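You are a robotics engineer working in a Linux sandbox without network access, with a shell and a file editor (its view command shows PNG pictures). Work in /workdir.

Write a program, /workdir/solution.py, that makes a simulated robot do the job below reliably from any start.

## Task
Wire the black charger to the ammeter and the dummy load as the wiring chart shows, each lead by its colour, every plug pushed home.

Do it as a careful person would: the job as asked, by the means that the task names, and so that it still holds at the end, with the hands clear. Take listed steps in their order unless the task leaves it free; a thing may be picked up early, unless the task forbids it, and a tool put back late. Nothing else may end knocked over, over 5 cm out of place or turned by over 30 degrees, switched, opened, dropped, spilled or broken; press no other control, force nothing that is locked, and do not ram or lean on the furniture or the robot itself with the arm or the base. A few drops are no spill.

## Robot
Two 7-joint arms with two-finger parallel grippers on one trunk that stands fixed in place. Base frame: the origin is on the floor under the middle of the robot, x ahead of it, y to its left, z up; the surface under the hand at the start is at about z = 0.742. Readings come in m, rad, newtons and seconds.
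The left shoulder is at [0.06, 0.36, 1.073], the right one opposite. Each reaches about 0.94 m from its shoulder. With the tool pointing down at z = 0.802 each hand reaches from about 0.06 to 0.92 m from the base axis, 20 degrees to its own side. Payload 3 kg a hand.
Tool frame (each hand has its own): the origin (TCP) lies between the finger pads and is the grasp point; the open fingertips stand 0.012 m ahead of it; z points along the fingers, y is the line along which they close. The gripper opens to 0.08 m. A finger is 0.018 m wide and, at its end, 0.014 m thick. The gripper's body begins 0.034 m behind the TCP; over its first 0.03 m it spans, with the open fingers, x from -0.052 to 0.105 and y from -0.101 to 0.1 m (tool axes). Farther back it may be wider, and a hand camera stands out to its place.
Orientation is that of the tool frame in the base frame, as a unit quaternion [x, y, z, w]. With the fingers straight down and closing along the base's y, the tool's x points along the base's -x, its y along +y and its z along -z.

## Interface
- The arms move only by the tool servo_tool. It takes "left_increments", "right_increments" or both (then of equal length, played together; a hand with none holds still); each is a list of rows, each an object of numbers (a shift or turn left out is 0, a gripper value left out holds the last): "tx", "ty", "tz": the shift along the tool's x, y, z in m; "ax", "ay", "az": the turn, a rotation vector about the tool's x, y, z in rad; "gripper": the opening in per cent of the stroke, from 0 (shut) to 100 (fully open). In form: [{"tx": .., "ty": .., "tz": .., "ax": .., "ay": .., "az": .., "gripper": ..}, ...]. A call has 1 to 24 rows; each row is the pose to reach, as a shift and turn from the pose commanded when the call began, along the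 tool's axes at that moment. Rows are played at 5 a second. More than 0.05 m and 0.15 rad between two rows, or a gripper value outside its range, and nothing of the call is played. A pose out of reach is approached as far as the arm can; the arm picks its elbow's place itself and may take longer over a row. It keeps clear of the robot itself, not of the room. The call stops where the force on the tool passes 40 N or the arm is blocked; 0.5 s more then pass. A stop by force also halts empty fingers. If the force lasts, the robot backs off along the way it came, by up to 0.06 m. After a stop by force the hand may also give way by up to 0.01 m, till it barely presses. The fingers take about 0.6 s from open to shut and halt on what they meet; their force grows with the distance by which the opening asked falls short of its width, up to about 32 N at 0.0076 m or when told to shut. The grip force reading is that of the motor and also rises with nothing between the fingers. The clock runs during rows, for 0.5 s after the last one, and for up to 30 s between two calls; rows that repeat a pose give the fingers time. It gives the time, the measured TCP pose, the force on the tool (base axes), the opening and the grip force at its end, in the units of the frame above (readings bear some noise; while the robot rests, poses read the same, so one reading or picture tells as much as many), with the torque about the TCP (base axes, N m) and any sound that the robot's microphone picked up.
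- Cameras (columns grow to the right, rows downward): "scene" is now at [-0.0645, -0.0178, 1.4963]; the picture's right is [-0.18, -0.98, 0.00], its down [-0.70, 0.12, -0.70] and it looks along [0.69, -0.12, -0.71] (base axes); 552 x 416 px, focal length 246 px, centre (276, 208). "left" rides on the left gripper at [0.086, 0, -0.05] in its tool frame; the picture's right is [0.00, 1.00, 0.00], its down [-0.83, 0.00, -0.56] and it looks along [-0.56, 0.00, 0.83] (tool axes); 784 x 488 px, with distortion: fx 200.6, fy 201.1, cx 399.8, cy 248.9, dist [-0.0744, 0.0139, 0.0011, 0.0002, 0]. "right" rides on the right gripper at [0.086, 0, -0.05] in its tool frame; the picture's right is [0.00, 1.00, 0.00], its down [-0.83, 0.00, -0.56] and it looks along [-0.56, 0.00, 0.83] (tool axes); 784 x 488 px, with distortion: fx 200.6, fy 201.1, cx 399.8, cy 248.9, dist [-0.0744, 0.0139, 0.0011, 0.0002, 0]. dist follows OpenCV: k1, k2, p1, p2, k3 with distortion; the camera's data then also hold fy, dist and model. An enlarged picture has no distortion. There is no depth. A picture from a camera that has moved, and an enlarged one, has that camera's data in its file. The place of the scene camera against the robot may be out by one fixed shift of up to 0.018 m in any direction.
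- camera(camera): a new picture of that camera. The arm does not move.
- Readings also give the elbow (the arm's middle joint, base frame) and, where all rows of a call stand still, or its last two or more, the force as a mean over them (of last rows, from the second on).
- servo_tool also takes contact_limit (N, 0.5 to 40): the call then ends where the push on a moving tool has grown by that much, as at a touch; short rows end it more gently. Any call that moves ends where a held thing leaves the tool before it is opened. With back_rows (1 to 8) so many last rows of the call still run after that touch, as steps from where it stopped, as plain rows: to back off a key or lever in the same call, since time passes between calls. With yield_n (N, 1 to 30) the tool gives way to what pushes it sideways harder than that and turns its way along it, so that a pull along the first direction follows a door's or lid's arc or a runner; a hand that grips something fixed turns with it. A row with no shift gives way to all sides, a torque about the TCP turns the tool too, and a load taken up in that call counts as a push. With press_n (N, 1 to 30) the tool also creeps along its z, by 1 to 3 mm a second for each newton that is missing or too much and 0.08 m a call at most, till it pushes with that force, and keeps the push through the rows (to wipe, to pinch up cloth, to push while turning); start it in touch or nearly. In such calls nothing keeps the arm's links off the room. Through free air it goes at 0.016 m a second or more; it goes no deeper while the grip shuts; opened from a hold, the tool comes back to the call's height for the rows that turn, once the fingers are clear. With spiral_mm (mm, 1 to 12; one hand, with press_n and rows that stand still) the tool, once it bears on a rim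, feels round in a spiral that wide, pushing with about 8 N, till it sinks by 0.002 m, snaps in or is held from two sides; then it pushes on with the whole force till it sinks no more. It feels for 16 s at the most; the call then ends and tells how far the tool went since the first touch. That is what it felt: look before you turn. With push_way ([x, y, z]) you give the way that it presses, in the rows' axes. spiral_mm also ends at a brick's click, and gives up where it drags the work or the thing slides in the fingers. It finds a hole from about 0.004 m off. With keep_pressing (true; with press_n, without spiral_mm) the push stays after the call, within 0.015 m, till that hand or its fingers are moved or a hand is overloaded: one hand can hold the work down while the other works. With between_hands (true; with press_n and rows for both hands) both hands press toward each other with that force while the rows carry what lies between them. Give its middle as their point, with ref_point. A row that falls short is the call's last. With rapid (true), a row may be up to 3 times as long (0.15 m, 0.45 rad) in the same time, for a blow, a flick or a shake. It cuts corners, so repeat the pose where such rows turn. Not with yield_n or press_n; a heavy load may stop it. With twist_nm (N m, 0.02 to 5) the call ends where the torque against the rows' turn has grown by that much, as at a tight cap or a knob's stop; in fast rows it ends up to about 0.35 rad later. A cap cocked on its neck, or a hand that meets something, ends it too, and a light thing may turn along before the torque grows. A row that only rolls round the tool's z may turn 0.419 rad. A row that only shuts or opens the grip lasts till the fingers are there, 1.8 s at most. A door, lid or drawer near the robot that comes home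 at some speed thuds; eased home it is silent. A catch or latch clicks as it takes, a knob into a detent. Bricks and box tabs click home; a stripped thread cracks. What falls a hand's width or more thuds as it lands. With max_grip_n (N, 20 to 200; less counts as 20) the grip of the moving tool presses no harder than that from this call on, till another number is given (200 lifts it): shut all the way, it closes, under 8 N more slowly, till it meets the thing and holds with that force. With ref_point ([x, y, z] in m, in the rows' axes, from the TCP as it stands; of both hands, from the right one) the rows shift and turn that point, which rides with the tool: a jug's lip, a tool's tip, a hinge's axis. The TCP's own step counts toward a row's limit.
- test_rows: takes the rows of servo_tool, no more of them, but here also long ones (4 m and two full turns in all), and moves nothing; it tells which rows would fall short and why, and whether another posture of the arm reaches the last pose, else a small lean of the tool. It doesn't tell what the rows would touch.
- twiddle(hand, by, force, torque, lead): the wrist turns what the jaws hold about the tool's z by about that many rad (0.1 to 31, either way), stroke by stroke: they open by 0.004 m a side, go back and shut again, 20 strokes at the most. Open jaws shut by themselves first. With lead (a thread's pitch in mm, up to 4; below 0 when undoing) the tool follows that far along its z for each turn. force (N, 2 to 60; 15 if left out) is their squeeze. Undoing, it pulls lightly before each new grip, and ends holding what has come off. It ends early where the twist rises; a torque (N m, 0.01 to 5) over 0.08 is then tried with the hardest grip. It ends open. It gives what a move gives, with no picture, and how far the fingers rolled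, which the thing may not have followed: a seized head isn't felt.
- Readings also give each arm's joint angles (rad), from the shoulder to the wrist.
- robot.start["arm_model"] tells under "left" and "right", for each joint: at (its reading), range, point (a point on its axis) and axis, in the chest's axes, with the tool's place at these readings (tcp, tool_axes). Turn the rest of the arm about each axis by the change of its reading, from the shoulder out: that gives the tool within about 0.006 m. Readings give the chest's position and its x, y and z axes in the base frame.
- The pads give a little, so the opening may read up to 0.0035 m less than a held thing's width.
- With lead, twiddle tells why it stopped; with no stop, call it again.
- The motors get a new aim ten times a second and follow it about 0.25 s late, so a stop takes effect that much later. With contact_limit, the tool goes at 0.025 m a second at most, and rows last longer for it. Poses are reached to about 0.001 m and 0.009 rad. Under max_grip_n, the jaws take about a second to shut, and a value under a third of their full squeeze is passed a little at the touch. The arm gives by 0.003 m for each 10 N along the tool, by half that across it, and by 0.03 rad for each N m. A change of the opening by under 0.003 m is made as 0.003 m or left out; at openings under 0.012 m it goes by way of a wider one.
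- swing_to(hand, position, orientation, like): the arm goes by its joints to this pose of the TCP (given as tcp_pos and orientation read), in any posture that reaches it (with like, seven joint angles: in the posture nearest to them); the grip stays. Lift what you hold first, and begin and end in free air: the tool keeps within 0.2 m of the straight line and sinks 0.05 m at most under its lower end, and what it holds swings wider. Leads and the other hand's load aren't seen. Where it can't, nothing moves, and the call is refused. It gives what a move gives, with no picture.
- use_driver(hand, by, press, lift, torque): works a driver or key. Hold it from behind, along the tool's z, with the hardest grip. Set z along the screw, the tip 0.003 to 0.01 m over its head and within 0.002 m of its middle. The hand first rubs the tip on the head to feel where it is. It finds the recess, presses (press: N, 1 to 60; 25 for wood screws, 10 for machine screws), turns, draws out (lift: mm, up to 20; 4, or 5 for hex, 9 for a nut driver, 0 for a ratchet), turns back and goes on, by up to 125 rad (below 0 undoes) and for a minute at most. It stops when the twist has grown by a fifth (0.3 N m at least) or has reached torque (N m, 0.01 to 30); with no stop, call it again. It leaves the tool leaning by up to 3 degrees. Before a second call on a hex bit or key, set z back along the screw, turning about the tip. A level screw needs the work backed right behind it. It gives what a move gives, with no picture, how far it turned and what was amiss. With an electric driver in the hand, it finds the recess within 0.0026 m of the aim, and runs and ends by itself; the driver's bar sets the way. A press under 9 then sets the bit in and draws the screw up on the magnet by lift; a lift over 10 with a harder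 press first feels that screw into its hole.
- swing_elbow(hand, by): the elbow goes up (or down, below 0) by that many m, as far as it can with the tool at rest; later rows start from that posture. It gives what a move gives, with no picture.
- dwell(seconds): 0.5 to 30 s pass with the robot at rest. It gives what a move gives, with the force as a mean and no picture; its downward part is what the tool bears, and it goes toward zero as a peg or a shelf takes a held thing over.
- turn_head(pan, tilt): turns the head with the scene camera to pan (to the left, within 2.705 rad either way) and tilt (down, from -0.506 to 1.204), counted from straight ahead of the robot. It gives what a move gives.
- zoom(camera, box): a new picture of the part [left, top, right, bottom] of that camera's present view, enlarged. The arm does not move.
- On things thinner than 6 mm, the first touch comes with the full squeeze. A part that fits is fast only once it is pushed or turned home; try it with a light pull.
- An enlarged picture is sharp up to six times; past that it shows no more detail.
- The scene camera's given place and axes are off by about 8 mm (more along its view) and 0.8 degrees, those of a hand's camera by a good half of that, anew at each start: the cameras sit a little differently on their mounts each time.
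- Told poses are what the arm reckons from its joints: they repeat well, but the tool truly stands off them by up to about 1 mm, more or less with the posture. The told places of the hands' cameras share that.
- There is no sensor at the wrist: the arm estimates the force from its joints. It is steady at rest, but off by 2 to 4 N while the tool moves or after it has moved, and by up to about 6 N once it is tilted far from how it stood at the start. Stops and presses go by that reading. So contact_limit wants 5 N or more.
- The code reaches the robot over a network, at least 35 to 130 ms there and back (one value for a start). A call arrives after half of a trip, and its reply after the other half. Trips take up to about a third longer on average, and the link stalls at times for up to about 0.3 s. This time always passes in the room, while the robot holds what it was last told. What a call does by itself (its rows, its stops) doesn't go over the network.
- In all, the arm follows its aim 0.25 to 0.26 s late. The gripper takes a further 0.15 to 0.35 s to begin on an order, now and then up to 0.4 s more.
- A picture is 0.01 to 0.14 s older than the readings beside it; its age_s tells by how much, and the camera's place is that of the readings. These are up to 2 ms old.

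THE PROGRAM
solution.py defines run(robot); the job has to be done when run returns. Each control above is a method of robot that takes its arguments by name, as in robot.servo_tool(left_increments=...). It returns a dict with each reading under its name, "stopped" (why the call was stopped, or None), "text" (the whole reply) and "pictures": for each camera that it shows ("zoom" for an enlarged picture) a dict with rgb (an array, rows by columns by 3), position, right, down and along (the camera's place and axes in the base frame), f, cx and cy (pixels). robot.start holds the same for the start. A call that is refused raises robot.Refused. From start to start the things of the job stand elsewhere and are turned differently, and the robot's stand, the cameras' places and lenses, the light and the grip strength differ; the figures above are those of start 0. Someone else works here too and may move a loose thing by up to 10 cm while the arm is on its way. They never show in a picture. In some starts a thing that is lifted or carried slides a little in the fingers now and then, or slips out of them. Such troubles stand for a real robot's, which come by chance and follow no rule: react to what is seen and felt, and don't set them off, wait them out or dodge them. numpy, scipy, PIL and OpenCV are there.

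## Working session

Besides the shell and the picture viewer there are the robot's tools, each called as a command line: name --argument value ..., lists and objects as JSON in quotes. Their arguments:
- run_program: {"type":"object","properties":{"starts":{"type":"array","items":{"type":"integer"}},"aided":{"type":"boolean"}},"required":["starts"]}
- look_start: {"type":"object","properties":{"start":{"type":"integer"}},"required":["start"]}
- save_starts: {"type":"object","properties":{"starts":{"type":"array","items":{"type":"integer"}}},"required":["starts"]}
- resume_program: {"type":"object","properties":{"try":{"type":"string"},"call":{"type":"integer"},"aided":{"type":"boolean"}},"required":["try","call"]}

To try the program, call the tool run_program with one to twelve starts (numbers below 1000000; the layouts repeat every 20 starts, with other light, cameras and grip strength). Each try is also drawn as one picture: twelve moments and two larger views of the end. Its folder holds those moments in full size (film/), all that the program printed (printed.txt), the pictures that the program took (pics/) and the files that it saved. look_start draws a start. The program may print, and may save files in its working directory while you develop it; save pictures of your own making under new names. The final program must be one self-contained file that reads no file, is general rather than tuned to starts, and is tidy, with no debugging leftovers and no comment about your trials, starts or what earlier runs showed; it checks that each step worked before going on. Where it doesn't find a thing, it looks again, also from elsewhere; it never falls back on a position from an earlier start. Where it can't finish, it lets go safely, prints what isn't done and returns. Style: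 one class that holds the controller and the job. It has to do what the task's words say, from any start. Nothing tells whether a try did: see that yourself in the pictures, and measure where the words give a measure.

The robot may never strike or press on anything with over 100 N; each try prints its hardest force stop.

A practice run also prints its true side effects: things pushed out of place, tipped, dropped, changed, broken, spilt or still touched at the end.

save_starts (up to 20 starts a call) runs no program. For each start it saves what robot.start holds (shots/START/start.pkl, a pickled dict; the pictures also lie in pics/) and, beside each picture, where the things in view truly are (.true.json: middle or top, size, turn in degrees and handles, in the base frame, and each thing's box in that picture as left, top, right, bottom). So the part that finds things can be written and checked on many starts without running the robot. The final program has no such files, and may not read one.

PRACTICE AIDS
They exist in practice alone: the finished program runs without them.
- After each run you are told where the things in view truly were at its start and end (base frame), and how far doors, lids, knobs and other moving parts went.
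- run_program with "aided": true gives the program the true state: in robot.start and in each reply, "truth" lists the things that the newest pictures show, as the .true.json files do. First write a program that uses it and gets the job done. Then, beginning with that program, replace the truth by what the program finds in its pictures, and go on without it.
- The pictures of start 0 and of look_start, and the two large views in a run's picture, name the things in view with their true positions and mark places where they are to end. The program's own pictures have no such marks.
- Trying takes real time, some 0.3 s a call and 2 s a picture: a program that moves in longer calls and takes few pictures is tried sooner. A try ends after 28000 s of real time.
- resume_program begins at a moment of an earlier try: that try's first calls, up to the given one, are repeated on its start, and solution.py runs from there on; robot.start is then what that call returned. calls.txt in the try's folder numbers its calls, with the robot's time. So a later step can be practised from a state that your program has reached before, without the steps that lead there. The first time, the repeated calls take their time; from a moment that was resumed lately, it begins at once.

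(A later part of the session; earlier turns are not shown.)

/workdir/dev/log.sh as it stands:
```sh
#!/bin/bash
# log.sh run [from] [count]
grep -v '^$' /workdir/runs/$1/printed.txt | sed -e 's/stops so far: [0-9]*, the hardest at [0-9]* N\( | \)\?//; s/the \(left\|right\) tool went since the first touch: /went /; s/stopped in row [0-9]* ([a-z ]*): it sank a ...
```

```bash
cd /workdir/dev; cat p_motion.py; cat tail_dev.py tail_exp.py tail_final.py
```

```text
    """A pose is x, y, z of the tool, then its yaw, its tilt (fingers leaning forward, away from the
    hand's camera) and its roll about the forward direction."""

    def __init__(self, robot):
        self.robot = robot
        self.reading = robot.start
        self.troubles = (Setback, robot.Refused, ValueError, IndexError, cv2.error)
        self.mount = {hand: np.zeros(6) for hand in HANDS}
        self.white = {hand: np.ones(3, np.float32) for hand in HANDS}
        self.mat_light = dict.fromkeys(HANDS, 150.0)
        self.nominal_at, self.nominal_axes, self.aim = {}, {}, {}
        for hand in HANDS:
            at, axes = self.tool(hand)
            view = self.view_of(hand, robot.start["pictures"][hand])
            self.nominal_at[hand] = axes.T @ (view.told_at - at)
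            self.nominal_axes[hand] = axes.T @ view.told_axes
            self.aim[hand] = np.array([*at, np.arctan2(-axes[1, 0], -axes[0, 0]), 0.0, 0.0])
        self.places = {}
        self.loose, self.stuck = [], []
        self.seated = set()
        self.failures = []
        self.watcher = "left"
        self.mirages = []
        self.covered = None
        self.snagged = set()
        self.bench = self.whole_bench = self.first_marks = None
        self.random = np.random.default_rng(0)

    # ------------------------------------------------------------------ arms

    def tool(self, hand):
        return np.array(self.reading[hand + "_tcp_pos"]), Rotation.from_quat(self.reading[hand + "_orientation"]).as_matrix()

    def opening(self, hand):
        return self.reading[hand + "_gripper_width"]

    def force(self, hand):
        return np.array(self.reading[hand + "_force"])

    @staticmethod
    def axes_of(pose):
        return Rotation.from_euler("ZXY", [pose[3], pose[5], -pose[4]]).as_matrix() @ FINGERS_DOWN

    @staticmethod
    def shifted(pose, shift):
        return pose + np.append(shift, np.zeros(3))

    @staticmethod
    def raised(pose, z):
        return np.array([*pose[:2], z, *pose[3:]])

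    @staticmethod
    def between(poses, step, turn):
        """The poses along a path, at most a step and a turn apart."""
        out = []
        for a, b in zip(poses, poses[1:]):
            count = int(max(1, np.ceil(np.linalg.norm((b - a)[:3]) / step), np.ceil(np.abs((b - a)[3:]).sum() / turn)))
            out += [a + (b - a) * k / count for k in range(1, count + 1)]
        return out

    def rows(self, hand, poses, **extra):
        at, axes = self.tool(hand)
        return [dict(zip(("tx", "ty", "tz", "ax", "ay", "az"),
                         map(float, [*(axes.T @ (pose[:3] - at)), *Rotation.from_matrix(axes.T @ self.axes_of(pose)).as_rotvec()])),
                     **extra) for pose in poses]

    def servo(self, hand, rows, **options):
        self.reading = self.robot.servo_tool(**{hand + "_increments": rows}, **options)
        return self.reading["stopped"]

    def here(self, hand):
        """The measured pose, with its yaw counted on from the last one aimed at."""
        at, axes = self.tool(hand)
        yaw, roll, tilt = Rotation.from_matrix(axes @ FINGERS_DOWN).as_euler("ZXY")
        return np.array([*at, self.aim[hand][3] + self.wrap(yaw - self.aim[hand][3]), -tilt, roll])

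    def move(self, hand, *path, step=0.04, opening=None, touch=None):
        """Goes through the poses. With touch (N) it ends at a contact and tells so; any other stop is a setback.
        A hand that may be caught in a lead goes gently till it is beyond the leads' reach."""
        poses = self.between([self.here(hand), *path], step, 0.125)
        extra = {} if opening is None else {"gripper": opening / 0.08 * 100}
        while poses:
            wary = hand in self.snagged and not touch
            count = next((k + 1 for k, pose in enumerate(poses[:23]) if wary and self.beyond_leads(pose, 0.01)), 23)
            batch, poses = poses[:count], poses[count:]
            options = {"contact_limit": touch or 12} if touch or wary else {}
            stopped = self.servo(hand, self.rows(hand, batch + batch[-1:] * (not poses), **extra), **options)
            self.aim[hand] = batch[len(batch) // 2]
            self.aim[hand] = self.here(hand)
            if self.felt_force():
                if touch:
                    return True
                self.snagged.add(hand)
            if stopped:
                raise Setback(f"the {hand} arm {stopped}")
            if self.beyond_leads(self.aim[hand]):
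                self.snagged.discard(hand)
            if np.abs(self.aim[hand] - batch[-1])[:3].max() > 0.02 or np.abs(self.aim[hand] - batch[-1])[3:].max() > 0.1:
                raise Setback(f"the {hand} arm fell short of its aim")
        return False

    def felt_force(self):
        return "force" in (self.reading["stopped"] or "")

    def settle(self, hand, pose):
        """Takes out the last millimetre of a move."""
        for _ in range(3):
            error = np.abs(self.here(hand) - pose)
            if error[:3].max() < 0.0006 and error[3:].max() < 0.01:
                break
            self.move(hand, pose)

    def grip(self, hand, opening):
        return self.servo(hand, [{"gripper": opening / 0.08 * 100}] * 2)

    def feel_in(self, hand, way):
        """Feels for a hole along a direction of the base frame, with a light push."""
        self.servo(hand, [{}] * 5, press_n=11, push_way=(self.tool(hand)[1].T @ way).tolist(), spiral_mm=4)

    def nudge(self, hand, shift, shares=(1, 1)):
        """Shifts the aim rather than the measured pose, so that a push is kept up."""
        shift = self.tool(hand)[1].T @ shift
        self.servo(hand, [dict(zip(("tx", "ty", "tz"), map(float, share * shift))) for share in shares])

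    def lean(self, hand, push, rest):
        """Brings about a push by the arm's own give. Unlike a press by force, this can't shove a loose case
        farther than a few millimetres. rest is the force reading in free air."""
        self.nudge(hand, (push - rest + self.force(hand)) * GIVE)

    def ease(self, hand, rest):
        for _ in range(4):
            if np.linalg.norm(self.force(hand) - rest) > 4:
                self.lean(hand, np.zeros(3), rest)

    def snapped(self):
        return "snap" in self.reading["text"]

    def picture(self, hand):
        return self.view_of(hand, self.robot.camera(camera=hand)["pictures"][hand])

    def close_up(self, hand, points, margin):
        """An enlarged picture of the surroundings of some points."""
        at, axes = self.tool(hand)
        view = self.view_of(hand, self.robot.start["pictures"][hand])
        view.told_at, view.told_axes = at + axes @ self.nominal_at[hand], axes @ self.nominal_axes[hand]
        around = np.reshape(points, (-1, 1, 3)) + margin * np.vstack([np.eye(3), -np.eye(3)])
        pixels = self.project(view, around.reshape(-1, 3))
        size = np.array(view.rgb.shape[1::-1])
        half = size / 2 * np.clip((np.ptp(pixels, axis=0) / size).max(), 1 / 6, 0.6)
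        middle = np.clip((pixels.min(0) + pixels.max(0)) / 2, half, size - half)
        box = [int(v) for v in (*np.ceil(middle - half), *np.floor(middle + half))]
        return self.view_of(hand, self.robot.zoom(camera=hand, box=box)["pictures"]["zoom"])

    # ------------------------------------------------------------------ reach and clearance

    def stretch(self, hand, pose):
        """Distance from the shoulder to the wrist, and the wrist's bearing from the shoulder."""
        along = self.axes_of(pose)[:, 2]
        arm = pose[:3] - 0.207 * along - SHOULDER * [1, SIDE[hand], 1]
        return np.hypot(arm @ along, np.linalg.norm(np.cross(arm, along)) - 0.088), np.arctan2(arm[1], arm[0])

    def cramp(self, hand, pose):
        """How near a pose comes to folding the elbow right up or bending the wrist right back, from 0 to 1 and beyond."""
        length, bearing = self.stretch(hand, pose)
        along = self.axes_of(pose)[:, 2]
        pitch = np.arctan2(-along[2], along @ self.heading(bearing))
        drop = SHOULDER[2] - pose[2] + 0.207 * along[2] + 0.088 * np.cos(pitch)
        forearm = np.arcsin(min(drop / length, 1)) + np.arccos(min((length ** 2 + 0.0476) / (0.7856 * length), 1)) + 0.211
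        return max(0, (0.32 - length) / 0.06, (forearm - pitch - 0.15) / 0.37)

    def within_reach(self, hand, pose):
        """The pose with its yaw in the range of this hand's last joint, or None if it is out of reach."""
        length, bearing = self.stretch(hand, pose)
        middle = bearing - SIDE[hand] * rad(45)
        turn = self.wrap(pose[3] - middle)
        if length > 0.695 or abs(turn) > rad(152):
            return None
        return np.array([*pose[:3], middle + turn, *pose[4:]])

    def at_ease(self, hand, pose):
        return self.within_reach(hand, pose) is not None and self.cramp(hand, pose) < 1

    def arm_follows(self, hand, path):
        poses = self.between([self.here(hand), *path], 1.0, 1.2)
        try:
            return "fall short" not in self.robot.test_rows(**{hand + "_increments": self.rows(hand, poses)})["text"]
        except self.robot.Refused:
            return False

    @staticmethod
    @lru_cache(None)
    def hand_points(opening):
        """Points on the fingers, and on the rest of the hand and wrist, in the tool's frame."""
        def block(xs, ys, zs):
            return np.stack(np.meshgrid(xs, ys, zs), -1).reshape(-1, 3)

        span = np.linspace
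        fingers = [block(span(-0.009, 0.009, 4), side * (opening / 2 + np.array(ys)), [z]) for side in (-1, 1)
                   for z, ys in ((0.012, (0, 0.007, 0.014)), (0.005, (0, 0.014)), (-0.002, (0, 0.015)), (-0.01, (0, 0.018)),
                                 (-0.018, (0.006, 0.022)), (-0.026, (0.006, 0.026)))]
        palm = block(span(-0.019, 0.019, 5), span(-0.101, 0.101, 35), [-0.034])
        flanks = [block([-x, x], span(-0.101, 0.101, 21), [z])
                  for x, z in ((0.019, -0.044), (0.019, -0.054), (0.02, -0.064), (0.025, -0.08), (0.032, -0.1))]
        back = block(span(-0.052, -0.022, 7), span(-0.025, 0.025, 7), [-0.045, -0.06, -0.08])
        camera = [block([x], span(-0.018, 0.018, 5), [z])
                  for x, z in ((0.1, -0.054), (0.106, -0.064), (0.088, -0.06), (0.075, -0.068))]
        angles = span(0, 2 * np.pi, 20, endpoint=False)
        wrist = [np.stack([r * np.cos(angles), r * np.sin(angles), np.full(20, z)], 1)
                 for r, z in ((0.046, -0.1), (0.05, -0.15), (0.06, -0.2))]
        return np.vstack(fingers), np.vstack([palm, *flanks, back, *camera, *wrist])

    def free_sockets(self, colour=None):
        return [(device, c) for c in CHART for device in CHART[c] if (device, c) not in self.seated and colour in (None, c)]

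    def seated_plug(self, device, colour):
        return Rec(colour=colour, at=self.socket(device, colour), yaw=self.places[device][3])

    def beyond_leads(self, pose, margin=0.0):
        """Whether the fingers are so far off that no lead with both its plugs in can still hang on them."""
        tails = [[self.along(self.seated_plug(device, colour), BODY + TAIL) for device in devices]
                 for colour, devices in CHART.items() if not self.free_sockets(colour)]
        return pose[2] > TABLE + 0.19 and all(np.linalg.norm(pose[:3] - pair, axis=1).sum() > CABLE_LENGTH + margin for pair in tails)

    def clearance(self, pose, opening, ignore=(), seated=None):
        """The hand's least distance from the cases, the plugs and (fingers apart) the bench."""
        axes = self.axes_of(pose)
        fingers, rest = (pose[:3] + part @ axes.T for part in self.hand_points(opening))
        points = np.vstack([fingers, rest])
        least = min([rest[:, 2].min() - TABLE] + [self.case_distance(device, points).min() for device in self.places])
        points = points[points[:, 2] < TABLE + SOCKET_HEIGHT + 0.03]
        plugs = [self.seated_plug(*key) for key in (self.seated if seated is None else seated)]
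        for plug in plugs + [p for p in self.loose if not any(p is other for other in ignore)]:
            if len(points) and np.linalg.norm(plug.at - pose[:3]) < 0.18:
                ahead = self.heading(plug.yaw)
                for middle, half in ((-BODY / 2, (BODY / 2, PLUG_HALF, PLUG_HALF)), (-0.0125, (0.028, 0.003, 0.003))):
                    least = min(least, self.box_distance(points, plug.at + middle * ahead, plug.yaw, np.array(half)).min())
        return least

    def route(self, start, goal, opening):
        """Poses that lead from start to goal: up, across at the lowest free height, and down."""
        for height in (0.075, 0.10, 0.13, 0.17):
            a, b = (self.raised(pose, max(pose[2], TABLE + height)) for pose in (start, goal))
            if all(self.clearance(pose, opening) > 0.012 for pose in self.between([a, b], 0.02, 0.15)[:-1]):
                break
        return [a, b, goal]

    def travel(self, hand, goal, opening=None, step=0.04):
        """Takes a hand to a pose, with the other hand out of its way."""
        self.park(HANDS[1 - HANDS.index(hand)])
        width = round(max(self.opening(hand), opening or 0), 3)
        self.move(hand, *self.route(self.here(hand), goal, width), opening=opening, step=step)

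    def park(self, hand):
        """Takes a hand to its own side."""
        self.unwind(hand)
        goal, now = np.array([0.36, SIDE[hand] * 0.52, 1.05, 0, 0, 0]), self.here(hand)
        if np.abs(now - goal).max() > 0.02:
            self.move(hand, self.raised(now, max(now[2], TABLE + 0.15)), goal, step=0.048)

    def unwind(self, hand):
        """The arm's joints wind up as it works. If they have, it lifts the hand and swings into an easy posture.
        A wrist that has turned over only lets the hand rise if the fingers lean well forward."""
        for outward in np.arange(6) * 0.04:
            joints = np.abs(self.reading[hand + "_joint angles"])
            if max(joints[2], joints[4]) < 1.0:
                return
            now = self.here(hand)
            high = np.array([min(now[0], 0.44), now[1], 1.05, now[3], rad(50) if joints[4] > 1.5 else now[4], now[5]])
            with suppress(Setback):
                self.move(hand, self.raised(now, max(now[2], TABLE + 0.13)), high, step=0.048)
            goal = np.array([0.42, high[1] + SIDE[hand] * outward, 1.05, 0, 0, 0])
            turn = float(-SIDE[hand] * self.stretch(hand, goal)[1])
            with suppress(self.robot.Refused):
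                if self.here(hand)[2] > 0.97 and not self.felt_force():
                    self.reading = self.robot.swing_to(hand=hand, position=goal[:3].tolist(), orientation=[0, 1, 0, 0],
                                                       like=[turn, -0.1, 0, 2.3, 0, 1.0, turn])
                    self.aim[hand] = goal
                    return


import pickle, time, traceback
np.set_printoptions(precision=4, suppress=True, linewidth=220)
class Dev(Wiring):
    nv = 0; truth = []; extra = {}
    def log(self, *a): print('[%6.1f]' % self.reading['time_s'], *a, flush=True)
    def keep(self, tag, view, **extra):
        Dev.nv += 1
        d = dict(view.__dict__); d['rgb'] = cv2.imencode('.png', view.rgb.astype(np.uint8)[..., ::-1])[1].tobytes()
        pickle.dump(dict(view=d, mount=dict(self.mount), white=dict(self.white), mat_light=dict(self.mat_light), places=dict(self.places), seated=set(self.seated), truth=self.truth,
                         nominal=(self.nominal_at, self.nominal_axes), reading={k: v for k, v in self.reading.items() if k.startswith(('left', 'right'))}, **extra, **self.extra), open('v%03d_%s.pkl' % (Dev.nv, tag), 'wb'))
    def picture(self, hand):
        v = super().picture(hand); self.keep(self.tag, v); return v
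    def close_up(self, hand, points, margin):
        v = super().close_up(hand, points, margin); self.keep(self.tag + 'Z', v, points=points); return v
    def __init__(self, robot):
        outer = self
        class R:
            Refused = robot.Refused; start = robot.start
            def __getattr__(s, n):
                def f(**k):
                    r = getattr(robot, n)(**k)
                    if n in ('camera', 'zoom'): outer.truth = r.get('truth', [])
                    if n == 'test_rows' and 'fall short' in r['text']: outer.log('   test:', r['text'][:150])
                    if n == 'swing_to': outer.log('   swing', r[k['hand'] + '_joint angles'])
                    if n == 'servo_tool':
                        ex = [x for x in r['text'].split('\n') if not x.startswith(('left', 'right', 'chest', 'head', 'time', 'stops so far'))]
                        if ex: outer.log('   *', ' | '.join(x.split('; the commanded')[0][:110] for x in ex), '@' + next(f.name for f in traceback.extract_stack()[::-1] if f.name not in ('f', 'servo', 'move', 'nudge', 'lean')))
                    return r
                return f
        self.tag = 'x'
        super().__init__(R())
    def true_plugs(self, colour): return [t for t in self.truth if t['name'] == colour + ' banana plug']
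    def err(self, p):
        T = self.true_plugs(p.colour); c = p.at - 0.0115 * self.heading(p.yaw)
        return min(((c - t['centre']) for t in T), key=np.linalg.norm)[:2] * 1000 if T else np.zeros(2)
    def move(self, hand, *path, **k):
        try: return super().move(hand, *path, **k)
        except Setback as e:
            if 'short' in str(e): self.log('   SHORT at', np.r_[self.here(hand)[:3], np.degrees(self.here(hand)[3:])].round(3), 'goal', np.r_[path[-1][:3], np.degrees(path[-1][3:])].round(3), self.reading[hand + '_joint angles'], [f.name for f in traceback.extract_stack()[-4:-1]])
            raise
    def find_devices(self):
        self.tag = 'dev'; super().find_devices(); self.log('devices', self.places)
    def calibrate(self):
        self.tag = 'cal'; super().calibrate(); self.log('calibrated', self.places, self.mount)
        S = self.S; r = np.array([(self.project(s.view, self.socket(s.device, s.colour)) - s.pixel) * s.metres * 1000 for s in S])
        self.log('  n', len(S), 'rms mm', np.sqrt((r ** 2).mean(0)), 'max', np.abs(r).max())
    def adjust(self, S): self.S = S; super().adjust(S)
    def look_round(self, attempt=0):
        self.tag = 'ov'; super().look_round(attempt)
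        self.log('look', attempt, ' '.join('%s(%.3f,%.3f,%d|%.2f e%.0f)' % (p.colour[0], *p.at[:2], np.degrees(p.yaw), p.doubt, np.linalg.norm(self.err(p))) for p in self.loose),
                 [(t['centre'], t['yaw']) for t in self.truth if t['name'] == 'tested charger'])
    def next_move(self):
        t = time.time(); m = super().next_move()
        if m: self.log('MOVE', m.act.__name__, m.plug.colour, m.hand, getattr(m, 'device', ''), 'c%.2f' % m.cost, [np.r_[p[:2].round(3), np.degrees(p[3:]).round()].tolist() for p in m.path], 'v%d' % Dev.nv, 'stuck', ''.join(p.colour[0] for p in self.stuck), '%.0fs' % (time.time() - t))
        else: self.log('no move', 'v%d' % Dev.nv)
        return m
    def sight_charger(self, hand):
        b = self.places['charger'].copy(); p = super().sight_charger(hand)
        if self.differ(p, b): self.log('  CHARGER moved', ((p - b)[:2] * 1000).round(1), np.degrees(p - b)[3].round(1))
        return p
    def inspect(self, hand, plug, yaw, tol):
        self.tag = 'pick'; self.extra = dict(plug=dict(plug.__dict__)); super().inspect(hand, plug, yaw, tol)
    def grip(self, hand, opening):
        r = super().grip(hand, opening)
        if opening == 0 and not 0.0115 < self.opening(hand) < 0.013: self.log('  WIDTH', self.opening(hand), self.reading[hand + '_grasp_force'], self.here(hand)[:3])
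        return r
    def pick(self, move):
        self.colour = move.plug.colour; h = super().pick(move)
        self.log('  picked', 'err', self.err(move.plug).round(1), 'hold', h * [1000, 1000, 57.3], 'w', self.opening(move.hand), 'grip', self.reading[move.hand + '_grasp_force'])
        return h
    def landing(self, plug, pose):
        o = super().landing(plug, pose); d = self.shifted(pose, o * self.heading(plug.yaw)); self.log('  landing %.3f clutter %.2f thr %.2f' % (o, self.finger_clutter(d, plug.colour), self.threading(d, plug.colour))); return o
    def true_hold(self, hand, colour):
        pose = self.here(hand); T = self.true_plugs(colour)
        if not T: return None
        t = min(T, key=lambda t: np.linalg.norm(t['centre'] - pose[:3])); pitch = rad(t['tilt'] - 90)
        F = Rotation.from_euler('ZX', [pose[3], pose[5]]).as_matrix(); c = F.T @ (t['centre'] - pose[:3]); pitch /= np.cos(pose[5])
        sh = c + 0.0115 * np.array([np.cos(pitch), 0, np.sin(pitch)])
        return np.array([sh[0] * np.cos(pitch) + sh[2] * np.sin(pitch), -sh[0] * np.sin(pitch) + sh[2] * np.cos(pitch), pose[4] - pitch]), c[1]
    def measure_hold(self, hand, colour, hold):
        self.tag = 'hold'; self.extra = dict(hold=hold, colour=self.colour); K = np.array([1000, 1000, 57.3])
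        r = super().measure_hold(hand, colour, hold); th = self.true_hold(hand, self.colour); h = hold if r is None else r
        self.log('  hold', (hold * K).round(1), '>', 'unclear' if r is None else (h * K).round(1), 'err', th and ((h - th[0]) * K).round(1), 'w', self.opening(hand))
        return r
    def lean(self, hand, push, rest):
        super().lean(hand, push, rest)
        if not hasattr(self, 'seat'): return
        F = Rotation.from_euler('Z', self.seat[3]).as_matrix()
        self.leans.append('%.0f/%.0f@%.1f' % (*(F.T @ (rest - self.force(hand)))[:2], (F.T @ (self.here(hand) - self.seat)[:3])[0] * 1000))
    def push_home(self, hand, seat, rest):
        self.seat, self.leans = seat, []; home = super().push_home(hand, seat, rest); F = Rotation.from_euler('Z', seat[3]).as_matrix()
        self.log('  INSERT', home, (F.T @ (self.here(hand) - seat)[:3] * 1000).round(1), ' '.join(self.leans))
        return home
    def run_rest(self):
        self.find_devices = self.calibrate = lambda: None; self.run()
    def lift_clear(self, hand, opening):
        super().lift_clear(hand, opening)
        if self.here(hand)[2] < TABLE + 0.19: self.log('  LOW after lift', self.here(hand)[:3], self.force(hand))
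    def run(self):
        super().run(); self.log('END seated', len(self.seated))

def run(robot):
    try: Dev(robot).run()
    except KeyboardInterrupt: pass
    except Exception: print('\n'.join(l for l in traceback.format_exc().split('\n') if '^' not in l and '~~' not in l))
    print('\n' * 3000 + 'end')

def resumed(robot, run, n):
    import glob, re
    d = pickle.load(open(glob.glob('/workdir/runs/%s/v%03d_*.pkl' % (run, n))[0], 'rb'))
    first = pickle.load(open('/workdir/shots/%d/start.pkl' % (int(re.search(r'start(\d+)', run).group(1)) % 20), 'rb'))
    now = robot.start
    class P:
        Refused = robot.Refused; start = dict(first, pictures={h: robot.camera(camera=h)['pictures'][h] for h in HANDS})
        def __getattr__(s, n): return getattr(robot, n)
    j = Dev(P()); j.reading = dict(first, **now)
    j.mount, j.white, j.mat_light, j.places, j.seated = d['mount'], d['white'], d['mat_light'], d['places'], d['seated']
    j.nominal_at, j.nominal_axes = d['nominal']
    for h in HANDS: j.aim[h] = np.zeros(6); j.aim[h] = j.here(h)
    return j

def guarded(f):
    def run(robot):
        try: f(robot)
        except Exception: print('\n'.join(l for l in traceback.format_exc().split('\n') if '^' not in l and '~~' not in l))
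        print('\n' * 3000 + 'end')
    return run

@guarded
def run(robot):
    j = resumed(robot, '031_start9', 114); hand = 'left'; j.tag = 'x'
    def greens():
        j.travel(hand, j.camera_pose(hand, (0.5, 0.33, TABLE + 0.2), 0, rad(-5)), opening=0)
        j.close_up(hand, (0.51, 0.32, TABLE), 0.1)
        G = sorted([np.array(t['centre']) for t in j.true_plugs('green')], key=lambda c: -c[1]); j.log('greens', G); return G
    G = greens()
    for k, (way, depth, yaw) in enumerate((((0.3, 0.95, 0), 0.0015, -0.4), ((1, 0, 0), 0.0015, -0.4), ((0, -1, 0), 0.0015, -0.4), ((-1, 0, 0), 0.001, -0.4), ((0, 1, 0), 0.0025, 1.1))):
        c = G[0] + (0.009 * np.array([0.4, 0.92, 0]) if k == 0 else 0)
        p = np.array([c[0] - 0.002, c[1], TABLE + 0.013 + 0.012, yaw, 0, 0])
        j.travel(hand, j.shifted(p, 0.03 * UP), opening=0); j.move(hand, j.shifted(p, 0.005 * UP), step=0.01); j.settle(hand, j.shifted(p, 0.005 * UP))
        f0 = j.force(hand)
        j.move(hand, j.shifted(p, -depth * UP), step=0.002, touch=7); j.log('down', (j.here(hand) - p)[:3] * 1000, j.force(hand) - f0)
        j.move(hand, j.shifted(p, 0.04 * np.array(way) - depth * UP), step=0.004, touch=12); j.log('slid', (j.here(hand) - p)[:3] * 1000, j.force(hand) - f0)
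        j.move(hand, j.shifted(j.here(hand), 0.03 * UP), step=0.01)
        G = greens()


def run(robot):
    Wiring(robot).run()
```

```bash
cd /workdir/dev; cat s.sh; grep -n 'MOVE\|INSERT\|Trying\|hold\|picked' ../runs/038_start31/printed.txt | cut -c1-200; ls ../runs/038_start31 | head -100 | tr '\n' ' '; cat lv.py
```

```text
#!/bin/bash
# short log
X="${X:-landing\|went.*sank\|swing\|picked\|] look\|] devices\|calibrated\|rms\|heard: snap *$}" W=${W:-150} /workdir/dev/log.sh "$@" | sed 's/^\[ *\([0-9]*\)[.0-9]*\]/\1/; s/, /,/g'
5:[  53.5] MOVE rake black right  c0.82 [[0.594, -0.241, 0.0, 12.0, 0.0], [0.506, -0.283, 0.0, 12.0, 0.0]] v16 stuck bb 7s
7:[  79.7] MOVE rake black right  c0.83 [[0.627, -0.275, 0.0, 27.0, 0.0], [0.537, -0.275, 0.0, 27.0, 0.0]] v20 stuck b 3s
10:[ 125.6] MOVE wire yellow left ammeter c1.56 [[0.504, -0.074, -102.0, 27.0, 0.0], [0.633, -0.099, -1.0, 27.0, 0.0]] v24 stuck  5s
12:[ 144.4]   picked err [ 1.2 -0.7] hold [ 22.3005 -12.9     27.001 ] w 0.0122 grip 22.6
13:[ 151.5]   hold [ 22.3 -12.9  27. ] > [ 22.7 -13.2  26.8] err [ 0.4 -0.9 -0.2] w 0.0123
16:[ 162.9]   INSERT True [1.5 0.  0.3] 11/-3@-2.6 6/-0@1.2 1/1@1.5
18:[ 175.0] MOVE relay yellow left  c0.24 [[0.546, -0.095, -103.0, -20.0, 0.0], [0.49, -0.094, -66.0, -20.0, 0.0]] v30 stuck  3s
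20:[ 195.1]   picked err [ 1.2 -0.4] hold [  9.6777 -12.4    -19.8142] w 0.0122 grip 22.6
23:[ 218.4] MOVE wire yellow left load c2.06 [[0.487, -0.095, -96.0, 27.0, 0.0], [0.632, -0.206, 0.0, 27.0, 0.0]] v35 stuck  2s
25:[ 238.2]   picked err [ 0.5 -1.3] hold [ 21.5192 -13.1     26.5933] w 0.0123 grip 23.0
26:[ 248.5]   hold [ 21.5 -13.1  26.6] > [ 22.3 -13.5  26.6] err [ 1.3  0.2 -0.2] w 0.0123
29:[ 261.6]   INSERT True [ 1.3 -0.3 -0.2] 9/-3@-3.4 8/-3@1.4 -0/5@1.3 1/3@1.3
32:[ 291.1] MOVE wire black right load c1.66 [[0.527, -0.251, 101.0, 27.0, 0.0], [0.633, -0.294, 0.0, 27.0, 0.0]] v41 stuck  5s
34:[ 307.5]   picked err [ 0.5 -0.2] hold [ 21.9297 -12.3     27.1042] w 0.0122 grip 22.9
35:Trying again: the plug has slid too far in the fingers
38:[ 352.0] MOVE wire black left charger c1.70 [[0.516, -0.205, 21.0, 27.0, 0.0], [0.653, 0.11, -15.0, 27.0, 0.0]] v47 stuck  6s
40:[ 368.9]   picked err [-0.4 -0.2] hold [ 21.6218 -12.5     27.2653] w 0.0125 grip 23.2
41:[ 386.6]   hold [ 21.6 -12.5  27.3] > unclear err [ 0.3 -0.4  0.2] w 0.0123
44:[ 398.2]   INSERT True [ 0.6  0.5 -0.2] 11/0@-3.4 7/0@0.6 -0/1@0.6
46:[ 417.1] MOVE wire black right load c2.57 [[0.459, -0.274, 175.0, 27.0, 0.0], [0.633, -0.294, 0.0, 27.0, 0.0]] v54 stuck  5s
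48:[ 437.1]   picked err [0.  0.4] hold [ 21.8318 -12.8     27.4363] w 0.0123 grip 23.7
49:[ 445.8]   hold [ 21.8 -12.8  27.4] > [ 23.1 -13.3  27.7] err [ 0.9 -0.4  0.4] w 0.0123
52:[ 456.9]   INSERT True [1.6 0.4 0.3] 11/-0@-3.0 8/0@1.6 1/1@1.6
55:[ 480.6] MOVE wire red right ammeter c2.39 [[0.47, -0.18, 68.0, 27.0, 0.0], [0.633, -0.051, -1.0, 27.0, 0.0]] v60 stuck  2s
57:[ 498.7]   picked err [ 0.1 -0.8] hold [ 21.5131 -13.      27.0802] w 0.0122 grip 22.9
58:[ 510.4]   hold [ 21.5 -13.   27.1] > [ 23.4 -14.   27.6] err [1.7 0.2 0.3] w 0.0123
61:[ 522.1]   INSERT True [1.6 0.2 0.1] 9/2@-3.2 8/1@1.7 0/-4@1.6
66:[ 545.0] MOVE wire red right charger c3.26 [[0.425, -0.16, 58.0, 22.0, 0.0], [0.642, 0.068, -15.0, 22.0, 0.0]] v66 stuck  2s
68:[ 562.6]   picked err [ 0.  -0.4] hold [ 19.7682 -12.6     22.1455] w 0.0122 grip 23.3
69:[ 580.0]   hold [ 19.8 -12.6  22.1] > [ 20.7 -13.3  22.6] err [-0.   0.6  0.5] w 0.0122
72:[ 595.4]   INSERT True [1.4 0.8 0. ] 8/3@-3.8 15/2@-2.5 15/-0@1.5 4/-4@1.4 3/-3@1.4
75:[ 624.3] MOVE wire green left charger c2.30 [[0.414, 0.065, -103.0, 27.0, 0.0], [0.665, 0.153, -15.0, 27.0, 0.0]] v73 stuck  5s
77:[ 642.0]   picked err [ 0.8 -1.2] hold [ 22.0047 -12.6     27.0236] w 0.0123 grip 23.0
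79:[ 652.9]   hold [ 22.  -12.6  27. ] > [ 22.  -13.3  26.5] err [ 1.  -0.3  0.7] w 0.0122
82:[ 665.6]   INSERT True [ 2.2 -0.7  0.1] 11/-0@-1.8 9/-0@2.1 -1/-0@2.2
84:[ 687.2] MOVE wire green left load c4.21 [[0.459, 0.056, -102.0, 27.0, 0.0], [0.633, -0.25, 0.0, 27.0, -3.0]] v80 stuck  2s
86:[ 708.4]   picked err [ 0.6 -1.4] hold [ 21.9418 -12.8     26.7034] w 0.0122 grip 23.0
87:[ 726.2]   hold [ 21.9 -12.8  26.7] > [ 22.3 -13.2  27.2] err [ 1.2 -0.   0.3] w 0.0122
89:[ 747.1]   INSERT True [ 0.9 -0.1 -1.2] 10/-3@-3.3 15/-4@-2.3 20/-4@-0.1 27/-5@-0.0 30/-5@1.3 30/-2@1.7 29/-1@2.2 7/10@2.0 4/8@2.0 2/4@1.9 4/-1@1.8 -5/4@0.9 1/-1@0.9
calls.txt film film.png pics printed.txt solution.py v001_dev.pkl v002_devZ.pkl v003_cal.pkl v004_cal.pkl v005_cal.pkl v006_cal.pkl v007_cal.pkl v008_cal.pkl v009_cal.pkl v010_cal.pkl v011_cal.pkl v012_cal.pkl v013_ovZ.pkl v014_ovZ.pkl v015_ovZ.pkl v016_ov.pkl v017_ovZ.pkl v018_ovZ.pkl v019_ovZ.pkl v020_ov.pkl v021_ovZ.pkl v022_ovZ.pkl v023_ovZ.pkl v024_ov.pkl v025_pickZ.pkl v026_holdZ.pkl v027_ovZ.pkl v028_ovZ.pkl v029_ovZ.pkl v030_ov.pkl v031_pickZ.pkl v032_ovZ.pkl v033_ovZ.pkl v034_ovZ.pkl v035_ov.pkl v036_pickZ.pkl v037_holdZ.pkl v038_ovZ.pkl v039_ovZ.pkl v040_ovZ.pkl v041_ov.pkl v042_pickZ.pkl v043_holdZ.pkl v044_ovZ.pkl v045_ovZ.pkl v046_ovZ.pkl v047_ov.pkl v048_pickZ.pkl v049_pickZ.pkl v050_holdZ.pkl v051_ovZ.pkl v052_ovZ.pkl v053_ovZ.pkl v054_ov.pkl v055_pickZ.pkl v056_holdZ.pkl v057_ovZ.pkl v058_ovZ.pkl v059_ovZ.pkl v060_ov.pkl v061_pickZ.pkl v062_holdZ.pkl v063_ovZ.pkl v064_ovZ.pkl v065_ovZ.pkl v066_ov.pkl v067_pickZ.pkl v068_pickZ.pkl v069_holdZ.pkl v070_ovZ.pkl v071_ovZ.pkl v072_ovZ.pkl v073_ov.pkl v074_pickZ.pkl v075_pickZ.pkl v076_holdZ.pkl v077_ovZ.pkl v078_ovZ.pkl v079_ovZ.pkl v080_ov.pkl v081_pickZ.pkl v082_holdZ.pkl v083_ovZ.pkl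 v084_ovZ.pkl v085_ovZ.pkl v086_ov.pkl import sys,pickle,time,glob,re
exec(open('/workdir/solution.py').read().split('import pickle, time, traceback')[0])
np.set_printoptions(precision=4, suppress=True, linewidth=220)
class Fake:
    Refused=Exception
    def __init__(s,n): s.start=pickle.load(open(f'/workdir/shots/{n%20}/start.pkl','rb'))
_F={}
def lv(f):
    d=pickle.load(open(f,'rb')); n=int(re.search(r'start(\d+)',f).group(1))%20
    if n not in _F: _F[n]=Fake(n)
    j=Wiring(_F[n]); v=Rec(**d['view']); v.rgb=cv2.imdecode(np.frombuffer(v.rgb,np.uint8),1)[...,::-1].astype(np.float32)
    j.mount=d['mount']; j.white=d['white']; j.places=d['places']; j.seated=d['seated']; j.nominal_at,j.nominal_axes=d['nominal']
    j.mat_light=d.get('mat_light',j.mat_light); j.reading=dict(j.reading,**d['reading'])
    return j,v,d
def bgr(v): return np.ascontiguousarray(v.rgb[...,::-1].astype(np.uint8))
def draw(j,v,im,at,axes,col=(255,0,255),s=1):
    for so in j.plug_solids():
        h=cv2.convexHull(((j.project(v,at+so@axes.T)+0.5)*s*16-8).astype(np.int32)); cv2.polylines(im,[h],True,col,1,cv2.LINE_AA,4)
def sheet(ims,out,cols=3,W=520,names=None):
    ims=[cv2.resize(i,None,fx=W/i.shape[1],fy=W/i.shape[1],interpolation=cv2.INTER_AREA if W<i.shape[1] else cv2.INTER_CUBIC) for i in ims]
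    H=max(i.shape[0] for i in ims); S=np.zeros(((len(ims)+cols-1)//cols*H,cols*W,3),np.uint8)
    for k,i in enumerate(ims):
        if names: cv2.putText(i,names[k],(3,14),0,0.5,(255,0,255),1)
        S[k//cols*H:k//cols*H+i.shape[0],k%cols*W:k%cols*W+min(W,i.shape[1])]=i[:,:W]
    cv2.imwrite(out,S)
def V(run,pat='*'):
    return sorted(glob.glob(f'/workdir/runs/{run}/v{pat}.pkl'))
if __name__=='__main__':
    # lv.py run cols W n n n
    run=sys.argv[1]; fs=[V(run,'%03d_*'%int(n))[0] for n in sys.argv[4:]]
    sheet([bgr(lv(f)[1]) for f in fs],'/workdir/pics/s.png',int(sys.argv[2]),int(sys.argv[3]),[f.split('/')[-1][:-4] for f in fs])
def crop(run,n,p,m=0.1,j0=None):
    f=V(run,'%03d_*'%n)[0]; j,v,d=lv(f)
    c=j.project(v,p); r=np.abs(j.project(v,np.array(p)+[0,m,0])-c).max()
    im=cv2.getRectSubPix(bgr(v),(int(2*r),int(1.4*r)),(float(c[0]),float(c[1])))[::-1,::-1]
    return np.ascontiguousarray(np.clip((im/255.)**0.6*255,0,255).astype(np.uint8))
```

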